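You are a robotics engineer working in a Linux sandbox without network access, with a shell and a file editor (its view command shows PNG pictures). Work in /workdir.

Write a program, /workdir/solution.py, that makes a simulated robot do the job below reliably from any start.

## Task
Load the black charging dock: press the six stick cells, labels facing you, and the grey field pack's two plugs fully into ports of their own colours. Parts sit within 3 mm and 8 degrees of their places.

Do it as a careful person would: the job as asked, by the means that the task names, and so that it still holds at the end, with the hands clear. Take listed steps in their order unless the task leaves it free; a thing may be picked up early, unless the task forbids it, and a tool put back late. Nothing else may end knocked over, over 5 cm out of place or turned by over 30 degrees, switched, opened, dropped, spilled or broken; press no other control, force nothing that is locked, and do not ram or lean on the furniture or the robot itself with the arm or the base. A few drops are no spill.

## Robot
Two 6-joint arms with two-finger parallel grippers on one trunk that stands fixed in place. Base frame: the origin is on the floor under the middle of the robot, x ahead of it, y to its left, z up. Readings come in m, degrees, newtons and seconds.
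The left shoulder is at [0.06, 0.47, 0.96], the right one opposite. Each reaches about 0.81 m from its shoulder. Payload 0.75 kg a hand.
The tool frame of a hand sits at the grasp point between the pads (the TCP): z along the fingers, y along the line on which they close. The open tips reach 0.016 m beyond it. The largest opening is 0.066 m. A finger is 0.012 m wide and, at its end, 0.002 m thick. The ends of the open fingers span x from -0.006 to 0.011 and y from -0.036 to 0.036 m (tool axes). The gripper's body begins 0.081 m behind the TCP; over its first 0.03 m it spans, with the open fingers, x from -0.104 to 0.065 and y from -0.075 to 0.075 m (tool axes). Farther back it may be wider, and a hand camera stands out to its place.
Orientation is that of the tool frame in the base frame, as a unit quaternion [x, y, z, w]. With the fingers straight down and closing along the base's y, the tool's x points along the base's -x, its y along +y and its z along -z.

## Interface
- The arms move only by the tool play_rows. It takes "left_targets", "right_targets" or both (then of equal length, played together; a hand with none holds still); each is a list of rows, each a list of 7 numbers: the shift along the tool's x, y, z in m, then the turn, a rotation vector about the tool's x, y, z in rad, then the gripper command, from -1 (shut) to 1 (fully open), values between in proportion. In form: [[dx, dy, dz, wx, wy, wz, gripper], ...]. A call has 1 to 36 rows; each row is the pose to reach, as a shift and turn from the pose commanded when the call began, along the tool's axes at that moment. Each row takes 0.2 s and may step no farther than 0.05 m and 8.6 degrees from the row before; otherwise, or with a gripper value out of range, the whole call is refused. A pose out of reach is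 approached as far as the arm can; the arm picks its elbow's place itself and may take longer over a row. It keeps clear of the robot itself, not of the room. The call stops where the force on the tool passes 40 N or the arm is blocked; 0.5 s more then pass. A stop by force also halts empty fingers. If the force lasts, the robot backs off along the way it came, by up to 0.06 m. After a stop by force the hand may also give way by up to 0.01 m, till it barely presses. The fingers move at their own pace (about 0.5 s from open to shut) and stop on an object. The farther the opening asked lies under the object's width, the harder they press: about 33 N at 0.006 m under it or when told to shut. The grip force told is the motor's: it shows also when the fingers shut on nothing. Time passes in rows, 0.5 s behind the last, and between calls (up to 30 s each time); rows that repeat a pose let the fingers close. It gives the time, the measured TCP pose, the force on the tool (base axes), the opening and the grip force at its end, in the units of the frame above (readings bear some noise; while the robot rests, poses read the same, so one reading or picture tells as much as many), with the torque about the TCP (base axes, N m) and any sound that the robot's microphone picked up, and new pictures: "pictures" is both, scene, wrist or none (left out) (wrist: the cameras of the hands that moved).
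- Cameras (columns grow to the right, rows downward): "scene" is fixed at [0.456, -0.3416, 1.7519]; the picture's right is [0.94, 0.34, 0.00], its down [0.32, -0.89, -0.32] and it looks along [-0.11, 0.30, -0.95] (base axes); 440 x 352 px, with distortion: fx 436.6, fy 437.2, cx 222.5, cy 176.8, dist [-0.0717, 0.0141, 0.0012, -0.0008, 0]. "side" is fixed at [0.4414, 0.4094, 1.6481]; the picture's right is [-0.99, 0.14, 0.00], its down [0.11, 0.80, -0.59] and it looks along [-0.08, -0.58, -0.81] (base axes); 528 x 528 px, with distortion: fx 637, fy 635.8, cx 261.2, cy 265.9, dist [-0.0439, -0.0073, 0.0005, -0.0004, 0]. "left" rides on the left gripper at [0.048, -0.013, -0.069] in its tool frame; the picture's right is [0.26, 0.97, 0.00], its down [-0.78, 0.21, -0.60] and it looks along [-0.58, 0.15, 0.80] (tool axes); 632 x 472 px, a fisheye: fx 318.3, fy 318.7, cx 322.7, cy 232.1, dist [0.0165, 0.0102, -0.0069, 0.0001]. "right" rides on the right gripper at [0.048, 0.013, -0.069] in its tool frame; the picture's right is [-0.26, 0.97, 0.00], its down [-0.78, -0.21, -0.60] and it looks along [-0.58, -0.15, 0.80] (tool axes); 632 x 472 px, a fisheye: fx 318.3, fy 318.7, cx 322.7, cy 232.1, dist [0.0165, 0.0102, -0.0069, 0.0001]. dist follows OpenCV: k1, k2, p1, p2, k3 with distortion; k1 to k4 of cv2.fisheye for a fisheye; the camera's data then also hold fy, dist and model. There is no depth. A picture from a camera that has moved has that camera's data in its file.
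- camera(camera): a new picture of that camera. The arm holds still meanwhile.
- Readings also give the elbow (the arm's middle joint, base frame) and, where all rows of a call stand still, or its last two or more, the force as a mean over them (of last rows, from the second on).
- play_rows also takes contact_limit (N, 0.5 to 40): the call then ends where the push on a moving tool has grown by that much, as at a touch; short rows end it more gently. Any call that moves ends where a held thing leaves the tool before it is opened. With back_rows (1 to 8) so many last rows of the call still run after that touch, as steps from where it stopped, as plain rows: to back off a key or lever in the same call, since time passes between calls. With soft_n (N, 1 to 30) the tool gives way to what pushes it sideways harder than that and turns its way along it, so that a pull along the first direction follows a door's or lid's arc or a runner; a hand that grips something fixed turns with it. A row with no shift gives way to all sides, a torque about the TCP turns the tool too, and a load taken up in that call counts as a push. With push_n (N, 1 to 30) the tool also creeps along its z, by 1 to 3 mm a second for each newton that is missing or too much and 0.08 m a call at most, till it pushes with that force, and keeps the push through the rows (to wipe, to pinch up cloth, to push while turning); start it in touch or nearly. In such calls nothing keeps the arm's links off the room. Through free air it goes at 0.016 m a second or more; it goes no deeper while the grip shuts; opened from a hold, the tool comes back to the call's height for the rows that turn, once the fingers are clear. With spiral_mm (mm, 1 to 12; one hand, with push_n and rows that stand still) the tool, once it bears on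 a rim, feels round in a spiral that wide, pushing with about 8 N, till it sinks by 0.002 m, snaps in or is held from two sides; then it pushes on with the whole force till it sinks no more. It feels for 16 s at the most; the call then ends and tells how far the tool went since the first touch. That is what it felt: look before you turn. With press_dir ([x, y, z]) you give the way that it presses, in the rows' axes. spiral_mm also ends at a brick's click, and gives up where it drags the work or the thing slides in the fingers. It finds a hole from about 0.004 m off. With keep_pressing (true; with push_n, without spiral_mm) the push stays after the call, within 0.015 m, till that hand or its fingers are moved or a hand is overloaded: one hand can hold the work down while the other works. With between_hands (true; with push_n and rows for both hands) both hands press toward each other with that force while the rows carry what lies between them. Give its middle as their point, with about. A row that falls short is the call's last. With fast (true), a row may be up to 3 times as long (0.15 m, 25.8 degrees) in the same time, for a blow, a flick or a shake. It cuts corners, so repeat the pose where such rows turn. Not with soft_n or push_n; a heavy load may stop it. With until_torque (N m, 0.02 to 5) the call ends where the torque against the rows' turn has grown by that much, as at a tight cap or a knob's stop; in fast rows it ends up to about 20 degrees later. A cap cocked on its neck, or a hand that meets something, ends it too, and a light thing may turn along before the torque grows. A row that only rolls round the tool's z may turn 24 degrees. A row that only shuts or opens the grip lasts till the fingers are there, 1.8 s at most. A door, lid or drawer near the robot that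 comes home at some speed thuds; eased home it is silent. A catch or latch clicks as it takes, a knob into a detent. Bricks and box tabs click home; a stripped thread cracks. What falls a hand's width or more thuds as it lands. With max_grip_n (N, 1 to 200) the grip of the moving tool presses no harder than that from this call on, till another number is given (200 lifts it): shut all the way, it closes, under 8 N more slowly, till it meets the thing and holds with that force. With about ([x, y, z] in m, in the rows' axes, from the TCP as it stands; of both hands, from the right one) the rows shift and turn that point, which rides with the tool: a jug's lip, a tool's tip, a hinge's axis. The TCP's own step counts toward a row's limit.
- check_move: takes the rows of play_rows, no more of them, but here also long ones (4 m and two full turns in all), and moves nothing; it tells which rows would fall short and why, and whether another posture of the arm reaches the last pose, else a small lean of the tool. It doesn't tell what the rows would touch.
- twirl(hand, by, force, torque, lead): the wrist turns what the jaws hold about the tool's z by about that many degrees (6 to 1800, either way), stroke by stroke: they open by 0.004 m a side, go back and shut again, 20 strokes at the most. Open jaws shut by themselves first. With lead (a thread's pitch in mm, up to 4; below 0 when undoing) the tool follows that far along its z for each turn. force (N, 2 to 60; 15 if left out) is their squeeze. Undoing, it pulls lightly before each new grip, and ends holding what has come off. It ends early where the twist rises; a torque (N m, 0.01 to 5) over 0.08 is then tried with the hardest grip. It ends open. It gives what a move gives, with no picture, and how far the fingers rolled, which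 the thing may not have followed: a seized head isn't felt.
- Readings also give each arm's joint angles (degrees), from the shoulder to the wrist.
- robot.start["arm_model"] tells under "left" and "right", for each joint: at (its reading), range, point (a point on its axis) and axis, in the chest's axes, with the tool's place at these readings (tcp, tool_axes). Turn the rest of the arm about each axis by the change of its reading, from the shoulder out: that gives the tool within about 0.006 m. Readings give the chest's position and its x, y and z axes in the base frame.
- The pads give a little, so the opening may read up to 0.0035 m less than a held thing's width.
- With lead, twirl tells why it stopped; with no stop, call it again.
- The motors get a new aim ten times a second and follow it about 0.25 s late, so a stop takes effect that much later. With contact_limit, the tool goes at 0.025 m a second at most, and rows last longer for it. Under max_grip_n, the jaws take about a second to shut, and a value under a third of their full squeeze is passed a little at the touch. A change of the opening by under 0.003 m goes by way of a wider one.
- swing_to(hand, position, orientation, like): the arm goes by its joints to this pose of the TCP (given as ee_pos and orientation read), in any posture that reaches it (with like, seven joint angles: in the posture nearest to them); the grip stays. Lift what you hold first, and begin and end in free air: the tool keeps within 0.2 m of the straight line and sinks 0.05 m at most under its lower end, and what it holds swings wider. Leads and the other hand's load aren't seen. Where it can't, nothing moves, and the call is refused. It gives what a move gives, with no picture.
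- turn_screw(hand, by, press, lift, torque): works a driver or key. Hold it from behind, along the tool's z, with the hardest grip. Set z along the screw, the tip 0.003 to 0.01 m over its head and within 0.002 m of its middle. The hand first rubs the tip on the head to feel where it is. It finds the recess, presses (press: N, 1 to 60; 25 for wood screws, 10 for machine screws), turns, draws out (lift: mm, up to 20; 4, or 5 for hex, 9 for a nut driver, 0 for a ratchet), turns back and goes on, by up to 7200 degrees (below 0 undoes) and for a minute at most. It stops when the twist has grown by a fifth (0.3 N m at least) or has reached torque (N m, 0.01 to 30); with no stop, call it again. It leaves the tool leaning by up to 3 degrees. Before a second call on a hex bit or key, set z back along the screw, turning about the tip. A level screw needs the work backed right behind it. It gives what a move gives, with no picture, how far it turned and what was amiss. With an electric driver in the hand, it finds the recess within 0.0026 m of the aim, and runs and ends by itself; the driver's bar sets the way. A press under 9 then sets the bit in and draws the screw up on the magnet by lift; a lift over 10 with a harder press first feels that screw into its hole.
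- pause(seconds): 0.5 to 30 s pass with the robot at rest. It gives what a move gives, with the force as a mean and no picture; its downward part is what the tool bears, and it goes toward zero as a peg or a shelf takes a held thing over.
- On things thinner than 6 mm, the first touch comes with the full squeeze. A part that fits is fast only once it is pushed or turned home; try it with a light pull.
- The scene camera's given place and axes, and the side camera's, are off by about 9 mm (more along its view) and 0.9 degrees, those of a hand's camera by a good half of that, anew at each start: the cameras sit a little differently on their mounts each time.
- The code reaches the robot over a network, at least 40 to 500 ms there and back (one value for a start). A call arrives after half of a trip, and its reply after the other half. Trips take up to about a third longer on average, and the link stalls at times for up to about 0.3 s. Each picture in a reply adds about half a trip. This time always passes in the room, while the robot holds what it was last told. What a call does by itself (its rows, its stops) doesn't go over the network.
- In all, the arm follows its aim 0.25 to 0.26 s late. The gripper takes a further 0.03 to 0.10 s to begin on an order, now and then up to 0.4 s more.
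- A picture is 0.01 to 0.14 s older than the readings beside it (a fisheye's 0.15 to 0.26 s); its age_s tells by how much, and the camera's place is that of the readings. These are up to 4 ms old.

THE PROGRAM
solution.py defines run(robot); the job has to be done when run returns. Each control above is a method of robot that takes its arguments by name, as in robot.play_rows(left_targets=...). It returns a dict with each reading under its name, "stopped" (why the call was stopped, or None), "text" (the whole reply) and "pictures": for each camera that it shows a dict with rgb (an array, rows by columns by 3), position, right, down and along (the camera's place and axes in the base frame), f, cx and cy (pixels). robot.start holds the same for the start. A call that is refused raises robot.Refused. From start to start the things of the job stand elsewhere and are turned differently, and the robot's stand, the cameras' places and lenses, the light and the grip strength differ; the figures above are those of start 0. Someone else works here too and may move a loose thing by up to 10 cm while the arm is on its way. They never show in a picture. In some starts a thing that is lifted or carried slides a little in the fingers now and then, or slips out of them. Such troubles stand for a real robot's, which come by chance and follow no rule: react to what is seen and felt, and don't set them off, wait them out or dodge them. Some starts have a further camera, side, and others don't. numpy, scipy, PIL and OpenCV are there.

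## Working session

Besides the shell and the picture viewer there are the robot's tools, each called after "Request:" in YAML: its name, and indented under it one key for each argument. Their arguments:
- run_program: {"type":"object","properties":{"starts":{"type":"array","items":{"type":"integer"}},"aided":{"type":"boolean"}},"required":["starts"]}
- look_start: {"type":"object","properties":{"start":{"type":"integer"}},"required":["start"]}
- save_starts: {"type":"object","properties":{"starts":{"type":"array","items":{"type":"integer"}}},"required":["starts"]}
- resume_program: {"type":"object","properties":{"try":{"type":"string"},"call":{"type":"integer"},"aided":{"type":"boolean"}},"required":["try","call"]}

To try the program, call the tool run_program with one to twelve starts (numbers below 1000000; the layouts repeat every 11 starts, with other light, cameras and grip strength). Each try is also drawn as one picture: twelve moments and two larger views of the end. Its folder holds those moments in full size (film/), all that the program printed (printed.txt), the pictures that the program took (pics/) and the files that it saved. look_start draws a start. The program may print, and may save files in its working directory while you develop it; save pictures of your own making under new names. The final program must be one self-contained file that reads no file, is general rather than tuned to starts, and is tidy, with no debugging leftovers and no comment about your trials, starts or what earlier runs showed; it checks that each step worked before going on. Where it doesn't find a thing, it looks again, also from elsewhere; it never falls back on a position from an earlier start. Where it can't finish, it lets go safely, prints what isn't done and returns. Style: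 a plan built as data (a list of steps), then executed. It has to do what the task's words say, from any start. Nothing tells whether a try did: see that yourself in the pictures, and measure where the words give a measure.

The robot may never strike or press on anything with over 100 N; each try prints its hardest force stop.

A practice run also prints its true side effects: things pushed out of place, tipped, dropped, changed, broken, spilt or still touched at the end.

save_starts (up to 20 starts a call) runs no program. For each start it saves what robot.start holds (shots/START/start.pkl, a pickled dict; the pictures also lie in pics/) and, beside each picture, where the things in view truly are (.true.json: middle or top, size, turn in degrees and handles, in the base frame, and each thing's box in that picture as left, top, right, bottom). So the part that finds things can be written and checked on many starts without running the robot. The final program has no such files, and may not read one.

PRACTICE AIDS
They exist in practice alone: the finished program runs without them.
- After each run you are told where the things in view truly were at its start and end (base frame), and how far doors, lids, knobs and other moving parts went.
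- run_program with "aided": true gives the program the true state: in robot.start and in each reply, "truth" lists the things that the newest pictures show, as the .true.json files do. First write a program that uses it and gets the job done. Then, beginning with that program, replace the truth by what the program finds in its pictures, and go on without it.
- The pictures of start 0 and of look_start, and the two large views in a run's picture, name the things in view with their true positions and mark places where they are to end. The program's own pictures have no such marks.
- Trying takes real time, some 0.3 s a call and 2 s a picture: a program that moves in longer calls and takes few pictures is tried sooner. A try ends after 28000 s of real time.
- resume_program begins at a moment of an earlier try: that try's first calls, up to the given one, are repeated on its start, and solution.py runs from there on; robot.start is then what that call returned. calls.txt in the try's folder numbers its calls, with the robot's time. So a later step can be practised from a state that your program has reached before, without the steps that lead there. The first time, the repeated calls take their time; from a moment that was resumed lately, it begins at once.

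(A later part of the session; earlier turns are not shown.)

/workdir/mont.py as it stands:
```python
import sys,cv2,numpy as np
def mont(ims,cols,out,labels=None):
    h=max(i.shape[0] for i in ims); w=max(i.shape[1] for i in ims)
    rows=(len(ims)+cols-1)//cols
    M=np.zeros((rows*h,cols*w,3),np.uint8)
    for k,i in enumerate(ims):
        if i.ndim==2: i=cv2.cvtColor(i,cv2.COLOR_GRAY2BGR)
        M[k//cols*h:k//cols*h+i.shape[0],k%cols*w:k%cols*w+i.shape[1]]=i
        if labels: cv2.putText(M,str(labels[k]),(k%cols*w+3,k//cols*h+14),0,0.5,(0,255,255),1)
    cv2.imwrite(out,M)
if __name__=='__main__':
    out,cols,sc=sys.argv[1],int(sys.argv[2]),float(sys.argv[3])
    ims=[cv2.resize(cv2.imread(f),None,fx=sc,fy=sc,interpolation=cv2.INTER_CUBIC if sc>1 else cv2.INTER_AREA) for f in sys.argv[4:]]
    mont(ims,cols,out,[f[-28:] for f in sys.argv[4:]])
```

View /workdir/v/a.png

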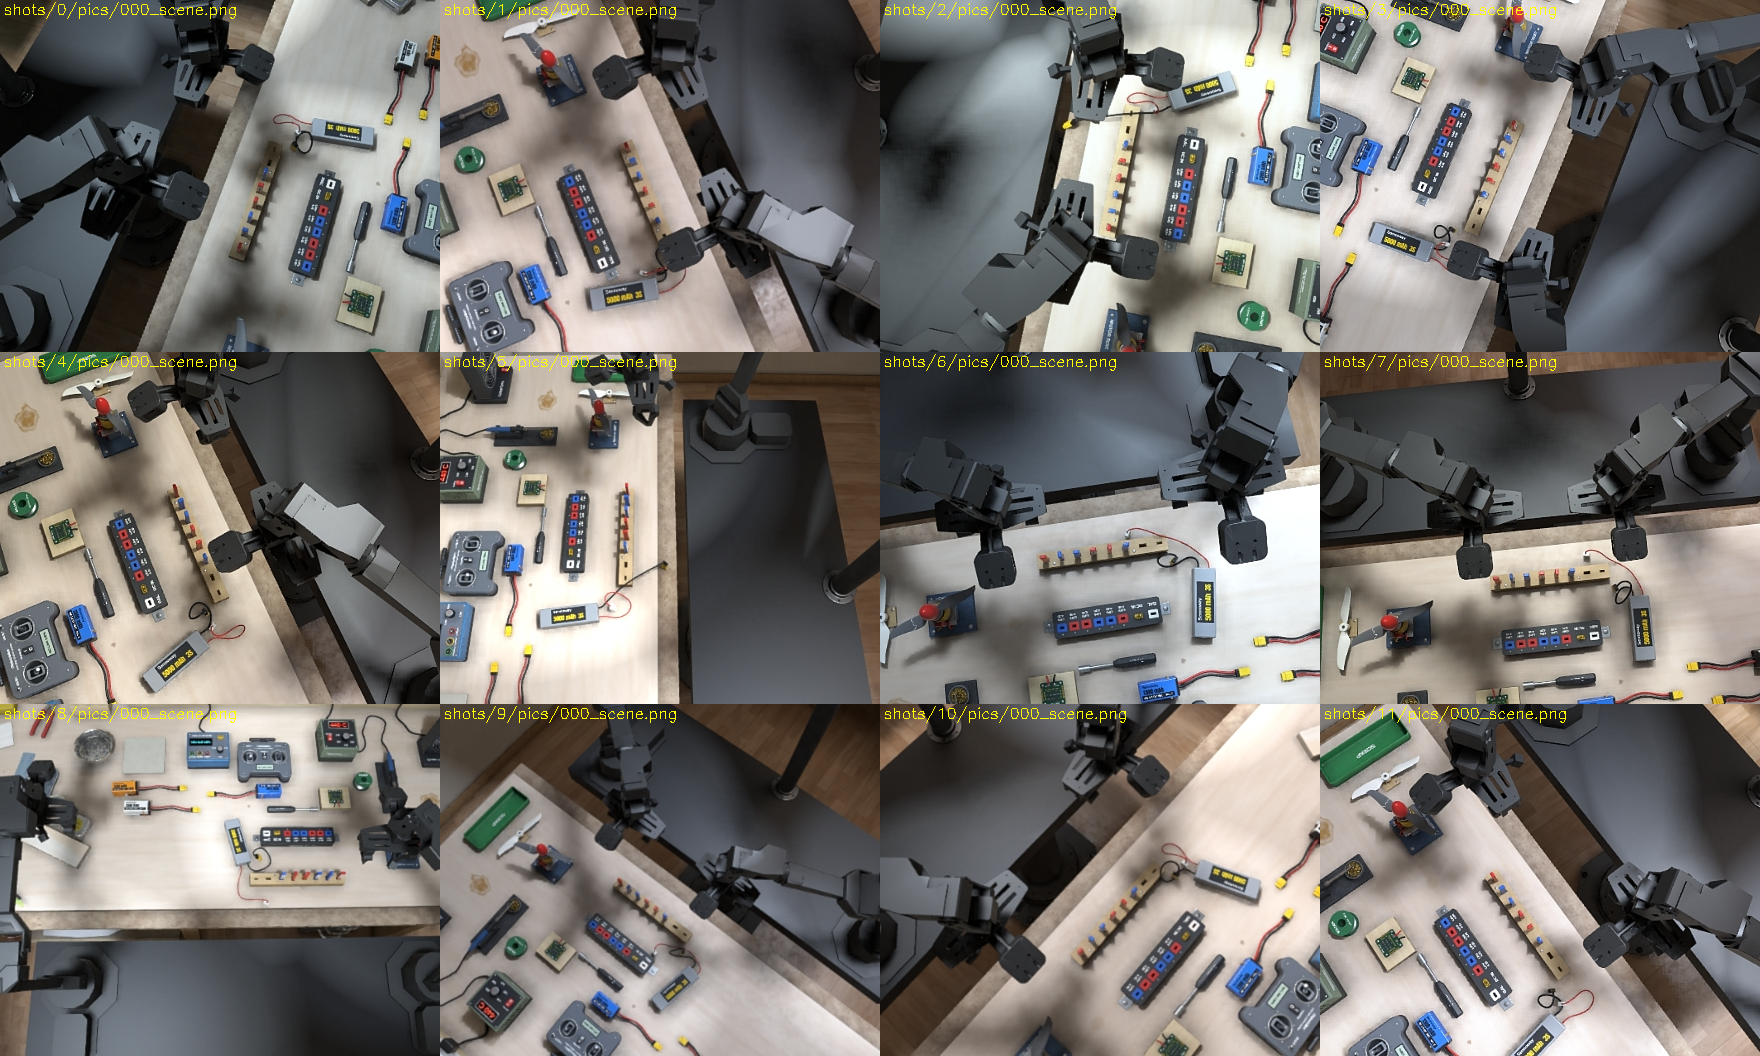

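View /workdir/v/b.png

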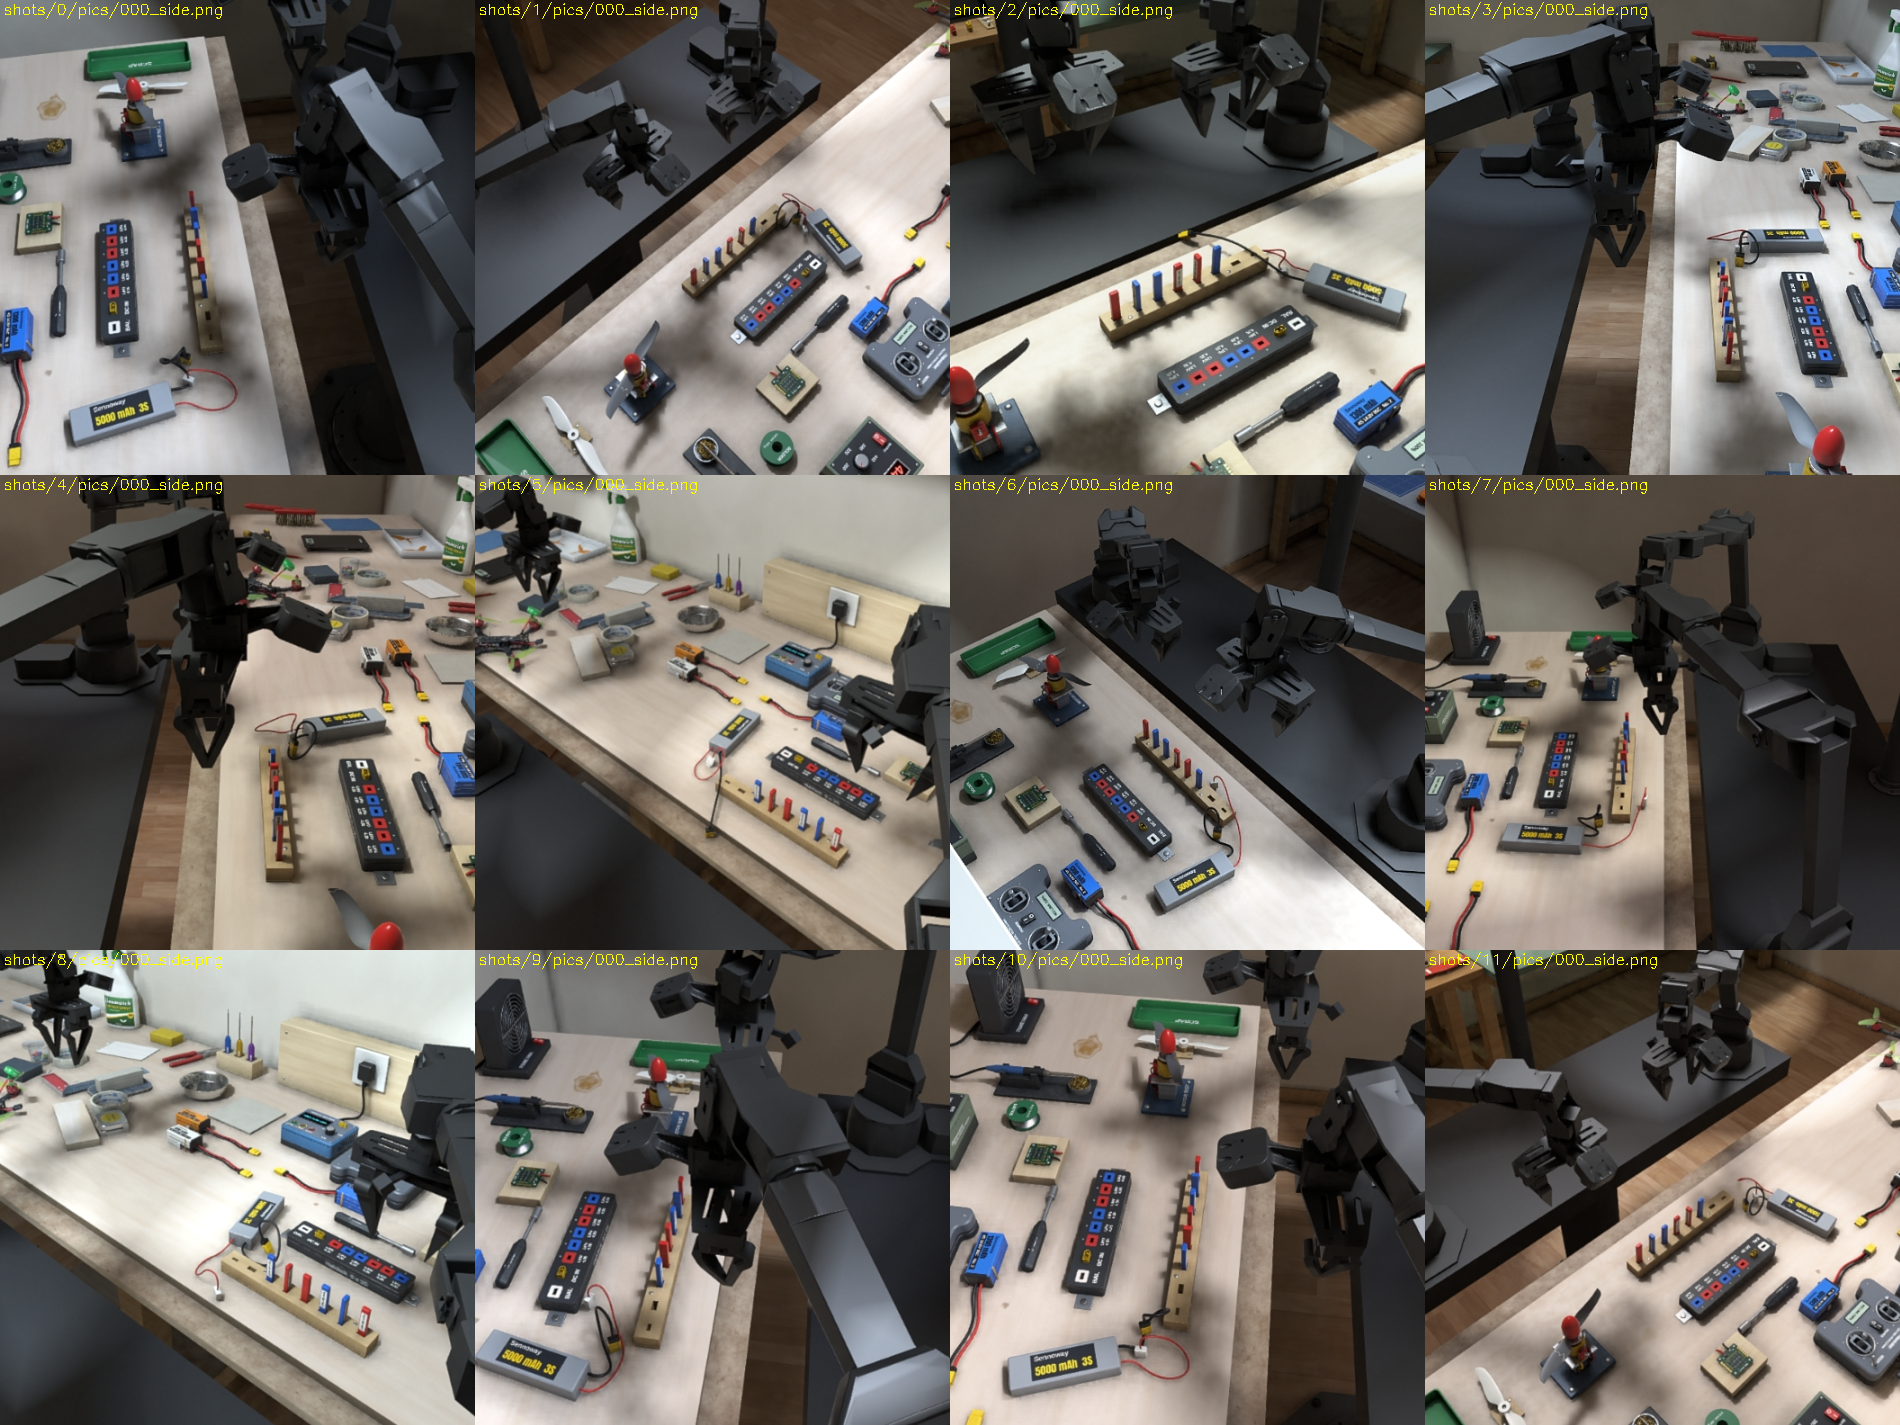

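View /workdir/v/c.png

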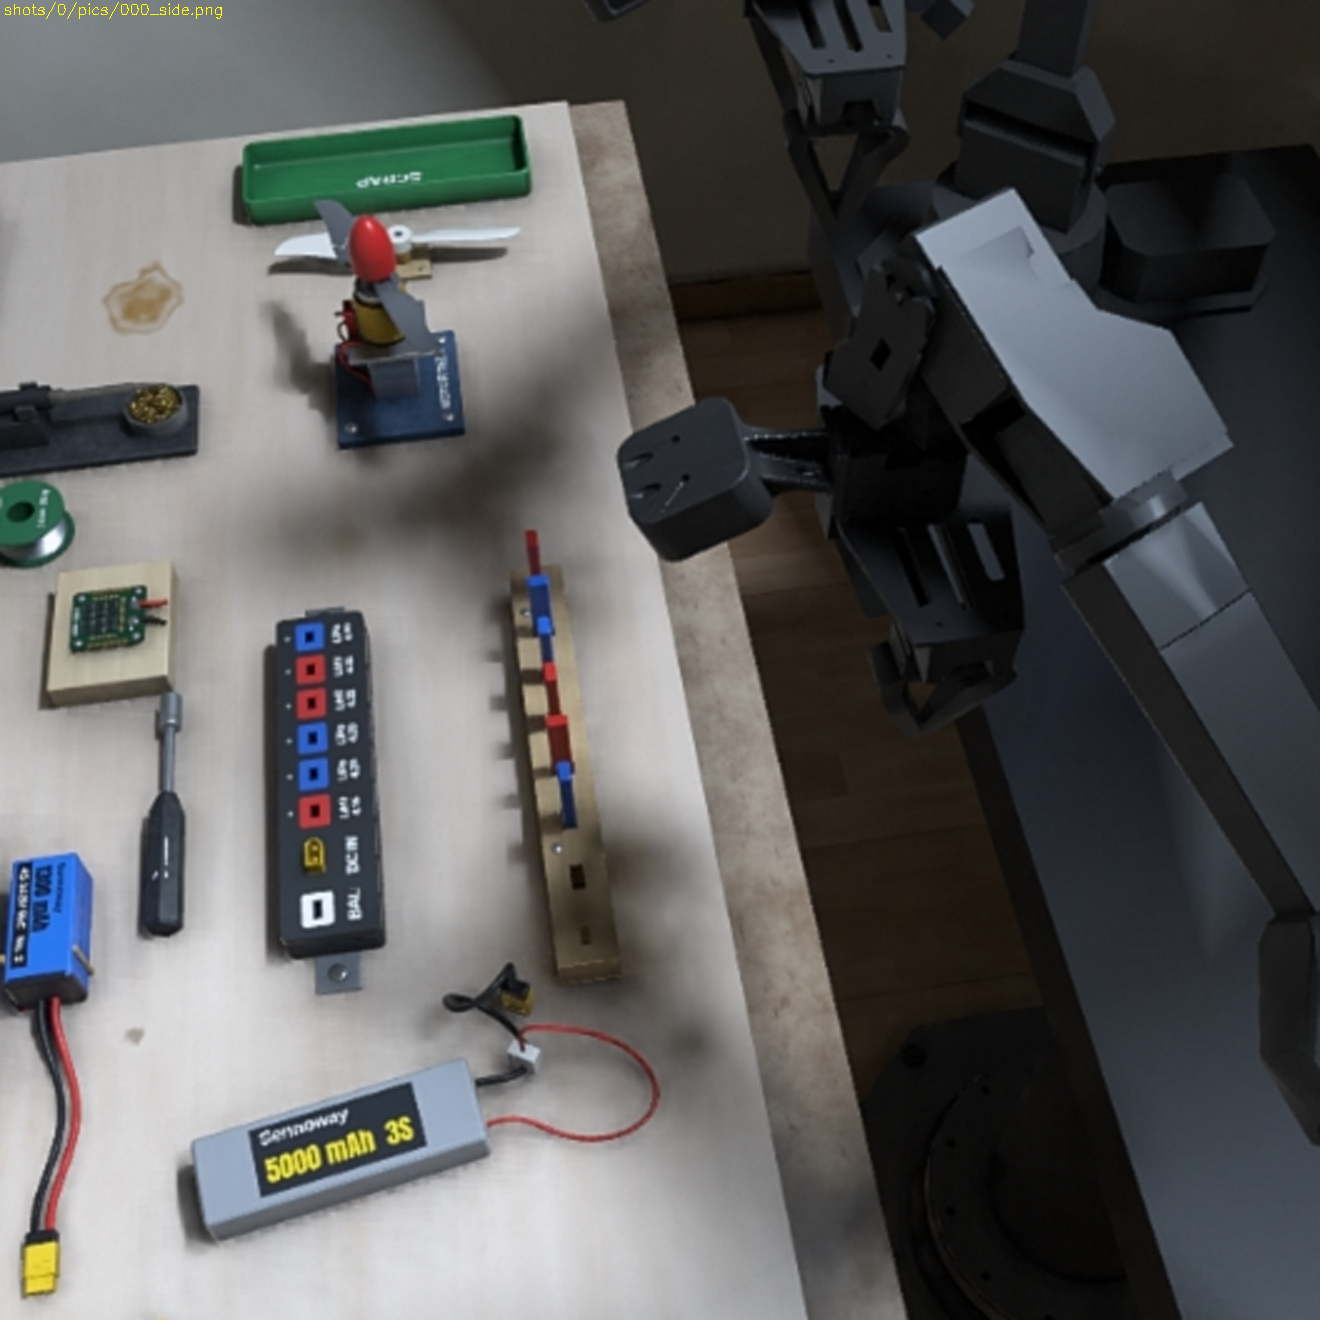

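```bash
cd /workdir; python3 -c "
import json,glob,os,pickle
for i in range(20):
    T={}
    for f in glob.glob(f'shots/{i}/pics/*.true.json'):
        d=json.load(open(f))
        for t in d['things']:
            T[(t['name'],str(t.get('centre')))]=t
    print(i,[ (t['centre'][:2],t['yaw']) for k,t in sorted(T.items(),key=lambda kv:kv[1]['centre'][1]) if k[0]=='stick cell'])
    print('   ',[ (k[0],t['centre'],t['yaw'],t['tilt']) for k,t in sorted(T.items()) if k[0] in('field pack','field pack plug','balance plug')])
"
```

```text
0 [([0.435, -0.19], -90.0), ([0.435, -0.158], 0.0), ([0.435, -0.126], -90.0), ([0.435, -0.094], 90.0), ([0.435, -0.062], 0.0), ([0.435, -0.03], -90.0)]
    [('balance plug', [0.473, 0.097, 0.879], -31.0, 2), ('field pack', [0.564, 0.13, 0.882], -170.0, 0), ('field pack plug', [0.474, 0.064, 0.882], -28.0, 0)]
1 [([0.385, -0.04], -90.0), ([0.385, -0.008], 0.0), ([0.385, 0.024], -90.0), ([0.385, 0.056], 90.0), ([0.385, 0.088], 0.0), ([0.385, 0.12], -90.0)]
    [('balance plug', [0.453, 0.204, 0.879], -34.0, 1), ('field pack', [0.504, 0.227, 0.882], 167.0, 0), ('field pack plug', [0.423, 0.214, 0.882], 56.0, 1)]
2 [([0.335, -0.09], -90.0), ([0.335, -0.058], 0.0), ([0.335, -0.026], -90.0), ([0.335, 0.006], 90.0), ([0.335, 0.038], 0.0), ([0.335, 0.07], -90.0)]
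    [('balance plug', [0.377, 0.163, 0.879], -135.0, 35), ('field pack', [0.466, 0.217, 0.882], -150.0, 0), ('field pack plug', [0.216, 0.1, 0.862], 79.0, 54)]
3 [([0.435, -0.24], -90.0), ([0.435, -0.208], 0.0), ([0.435, -0.176], -90.0), ([0.435, -0.144], 90.0), ([0.435, -0.112], 0.0), ([0.435, -0.08], -90.0)]
    [('balance plug', [0.476, 0.048, 0.879], -175.0, 1), ('field pack', [0.565, 0.08, 0.882], -177.0, 0), ('field pack plug', [0.474, 0.014, 0.882], -12.0, 0)]
4 [([0.385, -0.14], -90.0), ([0.385, -0.108], 0.0), ([0.385, -0.076], -90.0), ([0.385, -0.044], 90.0), ([0.385, -0.012], 0.0), ([0.385, 0.02], -90.0)]
    [('balance plug', [0.423, 0.147, 0.879], -143.0, 0), ('field pack', [0.515, 0.18, 0.882], -164.0, 0), ('field pack plug', [0.425, 0.114, 0.883], -75.0, 5)]
5 [([0.335, -0.24], -90.0), ([0.335, -0.208], 0.0), ([0.335, -0.176], -90.0), ([0.335, -0.144], 90.0), ([0.335, -0.112], 0.0), ([0.335, -0.08], -90.0)]
    [('balance plug', [0.364, 0.06, 0.879], 96.0, 26), ('field pack plug', [0.241, -0.051, 0.865], 141.0, 13)]
6 [([0.335, 0.01], -90.0), ([0.335, 0.042], 0.0), ([0.335, 0.074], -90.0), ([0.335, 0.106], 90.0), ([0.335, 0.138], 0.0), ([0.335, 0.17], -90.0)]
    [('balance plug', [0.306, 0.181, 0.879], -31.0, 9), ('field pack', [0.465, 0.308, 0.882], 169.0, 0), ('field pack plug', [0.373, 0.264, 0.882], 130.0, 0)]
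7 [([0.335, -0.09], -90.0), ([0.335, -0.058], 0.0), ([0.335, -0.026], -90.0), ([0.335, 0.006], 90.0), ([0.335, 0.038], 0.0), ([0.335, 0.07], -90.0)]
    [('balance plug', [0.293, 0.112, 0.88], -102.0, 13), ('field pack', [0.465, 0.208, 0.882], 177.0, 0), ('field pack plug', [0.374, 0.164, 0.882], 17.0, 0)]
8 [([0.335, -0.24], -90.0), ([0.335, -0.208], 0.0), ([0.335, -0.176], -90.0), ([0.335, -0.144], 90.0), ([0.335, -0.112], 0.0), ([0.335, -0.08], -90.0)]
    [('balance plug', [0.269, -0.032, 0.88], -121.0, 13), ('field pack plug', [0.402, -0.021, 0.882], -173.0, 32)]
9 [([0.385, -0.19], -90.0), ([0.385, -0.158], 0.0), ([0.385, -0.126], -90.0), ([0.385, -0.094], 90.0), ([0.385, -0.062], 0.0), ([0.385, -0.03], -90.0)]
    [('balance plug', [0.474, 0.004, 0.879], 71.0, 1), ('field pack', [0.515, 0.108, 0.882], 169.0, 0), ('field pack plug', [0.425, 0.064, 0.882], -150.0, 0)]
10 [([0.435, -0.19], -90.0), ([0.435, -0.158], 0.0), ([0.435, -0.126], -90.0), ([0.435, -0.094], 90.0), ([0.435, -0.062], 0.0), ([0.435, -0.03], -90.0)]
    [('balance plug', [0.474, 0.098, 0.879], 0.0, 3), ('field pack', [0.564, 0.13, 0.882], -160.0, 0), ('field pack plug', [0.474, 0.065, 0.883], 26.0, 1)]
11 [([0.435, -0.19], -90.0), ([0.435, -0.158], 0.0), ([0.435, -0.126], -90.0), ([0.435, -0.094], 90.0), ([0.435, -0.062], 0.0), ([0.435, -0.03], -90.0)]
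    [('balance plug', [0.473, 0.097, 0.879], -31.0, 2), ('field pack', [0.564, 0.13, 0.882], -170.0, 0), ('field pack plug', [0.474, 0.064, 0.882], -28.0, 0)]
12 [([0.385, -0.04], -90.0), ([0.385, -0.008], 0.0), ([0.385, 0.024], -90.0), ([0.385, 0.056], 90.0), ([0.385, 0.088], 0.0), ([0.385, 0.12], -90.0)]
    [('balance plug', [0.453, 0.204, 0.879], -34.0, 1), ('field pack', [0.504, 0.227, 0.882], 167.0, 0), ('field pack plug', [0.423, 0.214, 0.882], 56.0, 1)]
13 [([0.335, -0.09], -90.0), ([0.335, -0.058], 0.0), ([0.335, -0.026], -90.0), ([0.335, 0.006], 90.0), ([0.335, 0.038], 0.0), ([0.335, 0.07], -90.0)]
    [('balance plug', [0.377, 0.163, 0.879], -135.0, 35), ('field pack', [0.467, 0.217, 0.882], -150.0, 0), ('field pack plug', [0.216, 0.1, 0.862], 79.0, 54)]
14 [([0.435, -0.24], -90.0), ([0.435, -0.208], 0.0), ([0.435, -0.176], -90.0), ([0.435, -0.144], 90.0), ([0.435, -0.112], 0.0), ([0.435, -0.08], -90.0)]
    [('balance plug', [0.476, 0.048, 0.879], -175.0, 1), ('field pack', [0.565, 0.08, 0.882], -177.0, 0), ('field pack plug', [0.474, 0.014, 0.882], -12.0, 0)]
15 [([0.385, -0.14], -90.0), ([0.385, -0.108], 0.0), ([0.385, -0.076], -90.0), ([0.385, -0.044], 90.0), ([0.385, -0.012], 0.0), ([0.385, 0.02], -90.0)]
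    [('balance plug', [0.423, 0.147, 0.879], -143.0, 0), ('field pack', [0.515, 0.18, 0.882], -164.0, 0), ('field pack plug', [0.425, 0.114, 0.883], -75.0, 5)]
16 [([0.335, -0.24], -90.0), ([0.335, -0.208], 0.0), ([0.335, -0.176], -90.0), ([0.335, -0.144], 90.0), ([0.335, -0.112], 0.0), ([0.335, -0.08], -90.0)]
    [('balance plug', [0.364, 0.06, 0.879], 96.0, 26), ('field pack plug', [0.241, -0.051, 0.865], 141.0, 13)]
17 [([0.335, 0.01], -90.0), ([0.335, 0.042], 0.0), ([0.335, 0.074], -90.0), ([0.335, 0.106], 90.0), ([0.335, 0.138], 0.0), ([0.335, 0.17], -90.0)]
    [('balance plug', [0.306, 0.181, 0.879], -31.0, 9), ('field pack', [0.465, 0.308, 0.882], 169.0, 0), ('field pack plug', [0.373, 0.264, 0.882], 130.0, 0)]
18 [([0.335, -0.09], -90.0), ([0.335, -0.058], 0.0), ([0.335, -0.026], -90.0), ([0.335, 0.006], 90.0), ([0.335, 0.038], 0.0), ([0.335, 0.07], -90.0)]
    [('balance plug', [0.293, 0.112, 0.88], -102.0, 13), ('field pack', [0.465, 0.208, 0.882], 177.0, 0), ('field pack plug', [0.374, 0.164, 0.882], 17.0, 0)]
19 [([0.335, -0.24], -90.0), ([0.335, -0.208], 0.0), ([0.335, -0.176], -90.0), ([0.335, -0.144], 90.0), ([0.335, -0.112], 0.0), ([0.335, -0.08], -90.0)]
    [('balance plug', [0.269, -0.032, 0.88], -121.0, 13), ('field pack', [0.449, 0.038, 0.882], -166.0, 0), ('field pack plug', [0.402, -0.021, 0.882], -173.0, 32)]
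```

Request:
look_start:
  start: 2

```text
time_s: 0.0
left_ee_pos: [0.2632, 0.1231, 1.0888]
left_orientation: [0.0, 1.0, 0.005, -0.003]
left_ft_force: [-0.2, -0.1, 0.1]
left_torque: [0.02, 0.02, 0.03]
left_width: 0.0659
left_grip_force: 0.1
left_joint angles: [59.6, 9.3, 0.0, 72.6, 0.0, 98.8, 59.6]
left_elbow: [0.118, 0.3773, 1.2452]
right_ee_pos: [0.2707, -0.1042, 1.1149]
right_orientation: [-0.001, 1.0, -0.005, -0.003]
right_ft_force: [0.0, 0.4, -1.0]
right_torque: [0.0, 0.03, -0.01]
right_width: 0.0658
right_grip_force: 0.1
right_joint angles: [60.0, 15.1, 0.0, 59.4, 0.0, 106.3, 59.9]
right_elbow: [0.1272, -0.3528, 1.2336]
chest position: [-0.0, 0.0, 0.96]
chest axes: [[1.0, 0.0, 0.0], [0.0, 1.0, 0.0], [0.0, 0.0, 1.0]]
pictures: runs/002_start2/pics/000_scene.png, runs/002_start2/pics/000_right.png, runs/002_start2/pics/000_left.png, runs/002_start2/pics/000_side.png
```

View /workdir/runs/002_start2/pics/000_left.png

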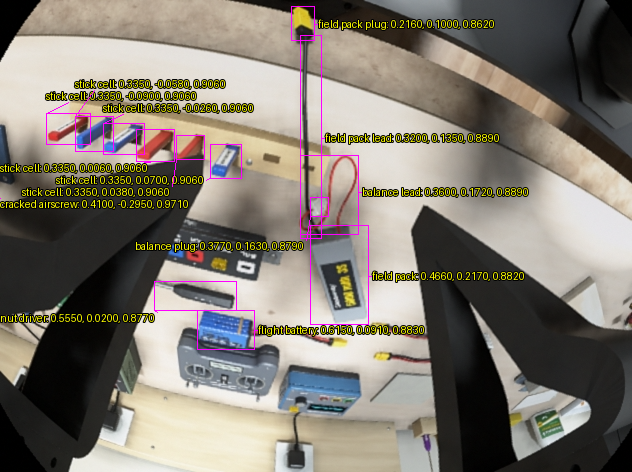

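```bash
cd /workdir; python3 mont.py v/a.png 2 1.5 shots/2/pics/000_left.png shots/2/pics/000_right.png shots/5/pics/000_right.png shots/7/pics/000_left.png
```

```text
(no output)
```

View /workdir/v/a.png

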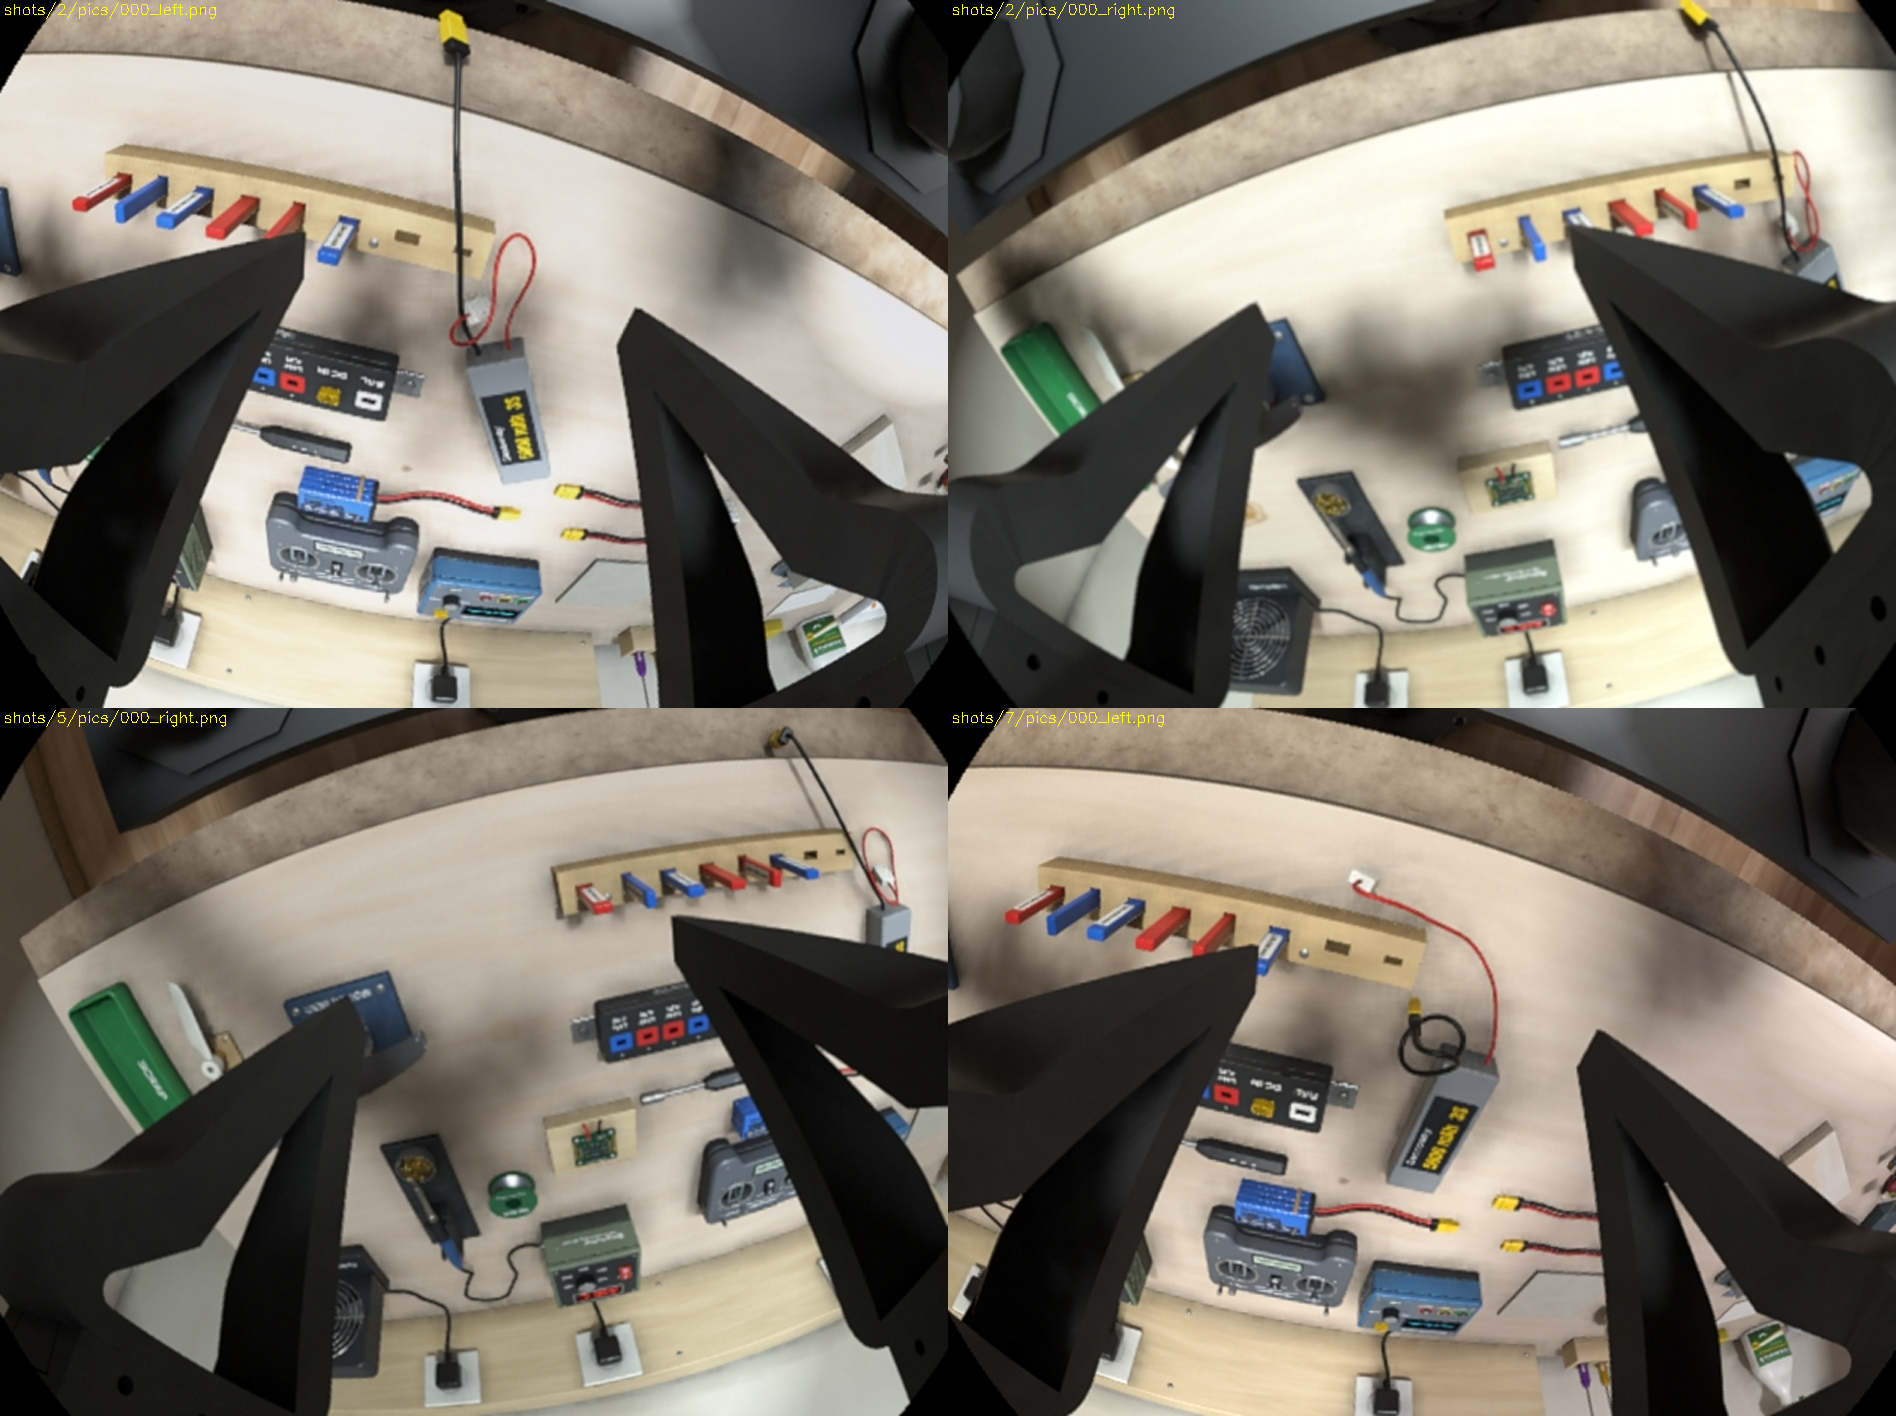

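```bash
mkdir -p /workdir/dev; cd /workdir; cat > dev/base0.py <<'E'
import numpy as np, cv2, pickle, time
from scipy.spatial.transform import Rotation as Rot

def Rz(d): return Rot.from_euler('z', d, degrees=True).as_matrix()
def Ry(d): return Rot.from_euler('y', d, degrees=True).as_matrix()
def Rx(d): return Rot.from_euler('x', d, degrees=True).as_matrix()
DOWN = np.diag([-1., 1., -1.])
LOG = []

class Arm:
    def __init__(s, robot, hand):
        s.robot, s.hand = robot, hand
        s.take(robot.start)
        s.cp, s.cR = s.p.copy(), s.R.copy()
        s.grip = 1.0
    def take(s, r):
        s.last = r
        s.p = np.array(r[s.hand + '_ee_pos']); s.R = Rot.from_quat(r[s.hand + '_orientation']).as_matrix()
        s.f = np.array(r[s.hand + '_ft_force']); s.w = r[s.hand + '_width']
    def move(s, p=None, R=None, grip=None, step=0.04, turn=8., hold=0, **kw):
        p = s.cp if p is None else np.array(p, float); R = s.cR if R is None else R
        if grip is not None: s.grip = grip
        d = s.cR.T @ (p - s.cp); w = Rot.from_matrix(s.cR.T @ R).as_rotvec()
        n = int(max(1, np.ceil(np.linalg.norm(d) / step), np.ceil(np.degrees(np.linalg.norm(w)) / turn)))
        rows = [[*map(float, d * k / n), *map(float, w * k / n), float(s.grip)] for k in range(1, n + 1)]
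        rows += [rows[-1]] * hold
        r = s.robot.play_rows(**{s.hand + '_targets': rows}, **kw)
        s.take(r); s.cp, s.cR = p.copy(), R.copy()
        if r['stopped']: print('STOP', r['stopped']); s.cp, s.cR = s.p.copy(), s.R.copy()
        return r
    def look(s, tag=''):
        r = s.robot.camera(camera=s.hand)
        LOG.append(dict(tag=tag, hand=s.hand, pic=r['pictures'][s.hand], read={k: v for k, v in s.last.items() if k != 'pictures'}, cp=s.cp.copy(), cR=s.cR.copy(), truth=r.get('truth')))
        return r
def dump(): pickle.dump(LOG, open('log.pkl', 'wb'))
E
cat > dev/e1.py <<'E'
def run(robot):
    T = robot.start['truth']
    print(type(T), T if not isinstance(T, list) else T[:2])
    L, R = Arm(robot, 'left'), Arm(robot, 'right')
    r = L.move([0.3, 0.3, 1.15], DOWN)
    print(r['text'])
    def go(a, p, Rm, tag):
        r = a.move(p, Rm, hold=1)
        print(tag, 'err mm', np.round((a.p - a.cp) * 1e3, 1), 'deg', np.round(np.degrees(Rot.from_matrix(a.R @ a.cR.T).as_rotvec()), 2), a.f, r[a.hand + '_joint angles'], r['time_s'])
        r = a.look(tag)
        return r
    r = go(R, [0.40, -0.11, 1.06], DOWN, 'a')
    print(r['text']); print(r.keys())
    go(R, [0.36, -0.11, 0.99], DOWN, 'b')
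    go(R, [0.50, -0.11, 1.0], DOWN, 'c')
    go(R, [0.54, -0.11, 0.96], DOWN, 'd')
    go(R, [0.55, -0.14, 0.93], DOWN, 'e')
    go(R, [0.55, -0.08, 0.93], DOWN, 'f')
    go(R, [0.55, -0.01, 0.93], DOWN, 'g')
    go(R, [0.55, -0.08, 1.0], Rz(90) @ DOWN, 'h')
    go(R, [0.56, -0.12, 0.96], Rz(90) @ DOWN, 'i')
    go(R, [0.56, -0.03, 0.93], Rz(90) @ DOWN, 'j')
    go(R, [0.5, -0.03, 1.02], Rz(90) @ DOWN, 'k')
    go(R, [0.435, -0.19, 0.98], Rz(90) @ DOWN, 'l')
    go(R, [0.35, -0.3, 1.15], DOWN, 'm')
    go(L, [0.45, 0.09, 1.05], DOWN, 'n')
    go(L, [0.46, 0.08, 0.96], DOWN, 'o')
    go(L, [0.47, 0.09, 0.96], Rz(-90) @ DOWN, 'p')
    go(L, [0.56, 0.0, 0.96], Rz(-90) @ DOWN, 'q')
    for g in (0.5, 0, -0.5, -0.7, -1):
        L.move(grip=g, hold=2); print(g, L.w); L.look('g%s' % g)
    robot.camera(camera='side')
    dump()
E
cat dev/base0.py dev/e1.py > solution.py
```

```text
(no output)
```

Request:
run_program:
  starts: [0]
  aided: true

```text
start 0: the program ran to its end; ended at 39 s after 46 calls; force stops 0; side effects: none; picture: runs/003_start0/film.png
truly, at the start (base frame, m): stick cell middle [0.435, -0.094, 0.906], turned 90.0 degrees; stick cell middle [0.435, -0.03, 0.906], turned -90.0 degrees; stick cell middle [0.435, -0.126, 0.906], turned -90.0 degrees; stick cell middle [0.435, -0.19, 0.906], turned -90.0 degrees; stick cell middle [0.435, -0.062, 0.906], turned 0.0 degrees; stick cell middle [0.435, -0.158, 0.906], turned 0.0 degrees; field pack plug middle [0.474, 0.064, 0.882], turned -28.0 degrees; balance plug middle [0.473, 0.097, 0.879], turned -31.0 degrees; balance lead middle [0.447, 0.116, 0.888]; field pack lead middle [0.487, 0.078, 0.897]; spinner middle [0.51, -0.395, 0.998], turned -90.0 degrees; cracked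 airscrew middle [0.51, -0.395, 0.971], turned -65.0 degrees; field pack middle [0.564, 0.13, 0.882], turned -170.0 degrees; nut driver middle [0.655, -0.08, 0.877], turned 180.0 degrees
truly, at the end (base frame, m): stick cell middle [0.435, -0.094, 0.906], turned 90.0 degrees; stick cell middle [0.435, -0.03, 0.906], turned -90.0 degrees; stick cell middle [0.435, -0.126, 0.906], turned -90.0 degrees; stick cell middle [0.435, -0.19, 0.906], turned -90.0 degrees; stick cell middle [0.435, -0.062, 0.906], turned 0.0 degrees; stick cell middle [0.435, -0.158, 0.906], turned 0.0 degrees; field pack plug middle [0.474, 0.064, 0.882], turned -28.0 degrees; balance plug middle [0.473, 0.097, 0.879], turned -31.0 degrees; field pack lead middle [0.487, 0.078, 0.897]; balance lead middle [0.447, 0.116, 0.888]; field pack middle [0.564, 0.13, 0.882], turned -170.0 degrees; white battery plug middle [0.657, 0.21, 0.872], turned 179.0 degrees; nut driver middle [0.655, -0.08, 0.877], turned 180.0 degrees; blue battery plus lead middle [0.703, 0.087, 0.872]; blue battery minus lead middle [0.711, 0.087, 0.872]; blue battery plug middle [0.71, 0.16, 0.872], turned 1.0 degrees
entation: [-0.001, 1.0, -0.003, -0.004]
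right_ft_force: [2.2, 2.2, 3.4]
right_torque: [-0.1, 0.16, 0.01]
right_width: 0.066
right_grip_force: 0.1
right_joint angles: [48.9, -1.8, 0.0, 73.5, 0.1, 108.8, 48.8]
right_elbow: [0.0911, -0.4309, 1.2615]
left joints allow a turn about the tool's z of: [210.0, -140.0]
chest position: [-0.0001, 0.0, 0.9602]
chest axes: [[1.0, 0.0, 0.0], [0.0, 1.0, 0.0], [0.0, 0.0, 1.0]]
a err mm [-1.  -0.3  1.2] deg [-0.11  0.23 -0.11] [-11.8 -12.2  -7.5] [46.7, 30.6, 0.0, 45.4, 0.1, 104.3, 46.7] 4.0
taken
dict_keys(['stopped', 'text', 'taken', 'truth', 'pictures'])
b err mm [  2.8   1.3 -11.6] deg [-1.03  1.15  0.11] [10.1 12.1  1.8] [50.0, 24.4, 0.0, 71.4, 0.1, 85.8, 49.9] 5.6
c err mm [-16.4   0.1   0.8] deg [ 0.23  0.   -0.11] [-7.3 -6.3 -1.1] [40.3, 53.2, 0.0, 15.5, 0.2, 111.1, 40.4] 7.2
d err mm [-52.9  -1.6  33.3] deg [-0.11  0.34 -0.11] [-6.  -4.5 -0.4] [39.9, 54.2, 0.0, 15.1, 0.2, 111.0, 40.0] 8.0
e err mm [-51.3  -1.2  13.7] deg [-1.03  1.72 -0.11] [18.6 15.   3.7] [36.8, 45.6, 0.0, 41.5, 0.2, 95.0, 36.8] 9.5
f err mm [-50.8 -25.4  32.6] deg [0.23 0.11 0.11] [-6.1 -5.6  0.2] [39.6, 57.6, 0.0, 14.6, 0.2, 107.8, 39.5] 10.7
g err mm [-50.7 -95.2  32.6] deg [0.23 0.   0.11] [-4.3 -4.1  0.2] [39.6, 58.0, 0.0, 13.7, 0.2, 108.2, 39.6] 11.6
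h err mm [-49.7 -90.4  11.6] deg [-0.73  1.54 -0.49] [14.2 10.8  2.4] [34.2, 42.5, 0.0, 33.9, 0.2, 105.2, -55.4] 14.9
i err mm [-51.7 -92.1  13.9] deg [-0.73  1.7  -0.32] [16.   9.4  3.2] [29.8, 35.7, 0.0, 53.3, 0.2, 92.7, -59.9] 16.1
j err mm [-51.1 -94.1  31. ] deg [ 0.24 -0.08  0.16] [-15.6 -12.6  -5.9] [37.6, 51.8, 0.0, 26.3, 0.1, 101.8, -52.6] 17.6
k err mm [-48.7 -91.3  10.5] deg [-1.3   1.46  0.16] [ 2.9  1.5 -4.3] [41.7, 41.5, 0.0, 32.1, 0.0, 108.4, -48.5] 19.1
l err mm [-50.9 -92.6  22.5] deg [-0.32  0.81 -0.16] [10.2  5.2  2.4] [30.0, 4.3, 0.0, 95.8, 0.1, 80.8, -60.0] 20.9
m err mm [-49.8 -94.3  23.4] deg [0.11 1.03 0.34] [ 0.3 -0.1 -6.2] [17.1, -15.9, 0.0, 84.7, 0.5, 112.1, 16.8] 24.2
n err mm [-9.4 15.5  9.6] deg [-0.46  0.11  0.11] [-6.3  4.6 -3.3] [43.6, 46.9, 0.0, 15.8, 0.5, 117.1, 43.8] 26.4
o err mm [-8.5 12.6 -8.2] deg [0.57 1.38 0.11] [ 15.7 -14.1   2.2] [43.8, 43.3, 0.0, 44.0, 0.5, 94.1, 43.9] 27.9
p err mm [-11.2  11.8  -6.6] deg [0.57 1.22 0.32] [ 10.8 -11.    1.8] [42.6, 42.8, 0.0, 44.6, 0.4, 93.9, -47.2] 31.2
q err mm [-81.4  83.9  12. ] deg [-0.97 -0.49  0.16] [-9.2  7.5 -1.7] [42.6, 54.2, 0.0, 19.4, 0.4, 105.4, -47.2] 32.1
0.5 0.05
0 0.033
-0.5 0.0171
-0.7 0.01
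-1 0.0
```

```bash
cd /workdir; ls runs/003_start0 runs/003_start0/pics | head -70; head -c 1500 runs/003_start0/printed.txt; cat runs/003_start0/calls.txt | head -5
```

```text
runs/003_start0:
calls.txt
film
film.png
log.pkl
pics
printed.txt
solution.py

runs/003_start0/pics:
000_left.json
000_left.png
000_right.json
000_right.png
000_scene.json
000_scene.png
000_side.json
000_side.png
003_right.json
003_right.png
006_right.json
006_right.png
008_right.json
008_right.png
010_right.json
010_right.png
012_right.json
012_right.png
015_right.json
015_right.png
017_right.json
017_right.png
019_right.json
019_right.png
022_right.json
022_right.png
024_right.json
024_right.png
026_right.json
026_right.png
028_right.json
028_right.png
031_right.json
031_right.png
033_left.json
033_left.png
035_left.json
035_left.png
038_left.json
038_left.png
040_left.json
040_left.png
042_left.json
042_left.png
044_left.json
044_left.png
047_left.json
047_left.png
049_left.json
049_left.png
051_left.json
051_left.png
052_side.json
052_side.png
<class 'list'> [{'name': 'stick cell', 'centre': [0.435, -0.094, 0.906], 'size': [0.012, 0.007, 0.068], 'yaw': 90.0, 'tilt': 0, 'foot_top_z': [0.872, 0.94]}, {'name': 'stick cell', 'centre': [0.435, -0.03, 0.906], 'size': [0.012, 0.007, 0.068], 'yaw': -90.0, 'tilt': 0, 'foot_top_z': [0.872, 0.94]}]
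time_s: 2.2
left_ee_pos: [0.3029, 0.2978, 1.1481]
left_orientation: [-0.001, 1.0, -0.003, -0.003]
left_ft_force: [6.1, -4.1, 4.6]
left_torque: [-0.16, -0.28, 0.05]
left_width: 0.0665
left_grip_force: 0.1
left_joint angles: [35.0, -9.4, 0.0, 83.6, 0.5, 106.0, 35.2]
left_elbow: [0.0667, 0.4646, 1.2641]
right_ee_pos: [0.2788, -0.2188, 1.1561]
right_orientation: [-0.001, 1.0, -0.003, -0.004]
right_ft_force: [2.2, 2.2, 3.4]
right_torque: [-0.1, 0.16, 0.01]
right_width: 0.066
right_grip_force: 0.1
right_joint angles: [48.9, -1.8, 0.0, 73.5, 0.1, 108.8, 48.8]
right_elbow: [0.0911, -0.4309, 1.2615]
left joints allow a turn about the tool's z of: [210.0, -140.0]
chest position: [-0.0001, 0.0, 0.9602]
chest axes: [[1.0, 0.0, 0.0], [0.0, 1.0, 0.0], [0.0, 0.0, 1.0]]
a err mm [-1.  -0.3  1.2] deg [-0.11  0.23 -0.11] [-11.8 -12.2  -7.5] [46.7, 30.6, 0.0, 45.4, 0.1, 104.3, 46.7] 4.0
taken
dict_keys(['stopped', 'text', 'taken', 'truth', 'pictures'])
b err mm [  2.8   1.3 -11.6] deg [-1.03  1.15  0.11] [10.1 12.1  1.8] [50.0, 24.4, 0.0, 71.4, 0.1, 85.8, 49.9] 5.6
c err mm [-16.4   0.1   0.8] deg [ 0.23  0.   -0.11] [-7.3 -6.3 -1.1] [40.3, 53.2, 0.0, 15.5, 0.2, 111.1, 40.4] 7.2
d err mm [-52.9  -1.61 2.2 s play_rows
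2 4.0 s play_rows
3 4.1 s camera
4 5.6 s play_rows
5 5.7 s camera
```

```bash
cd /workdir; P=runs/003_start0/pics; python3 mont.py v/a.png 2 1.5 $P/006_right.png $P/012_right.png $P/022_right.png $P/035_left.png;  python3 mont.py v/b.png 2 1.5 $P/028_right.png $P/038_left.png $P/047_left.png $P/051_left.png
```

```text
(no output)
```

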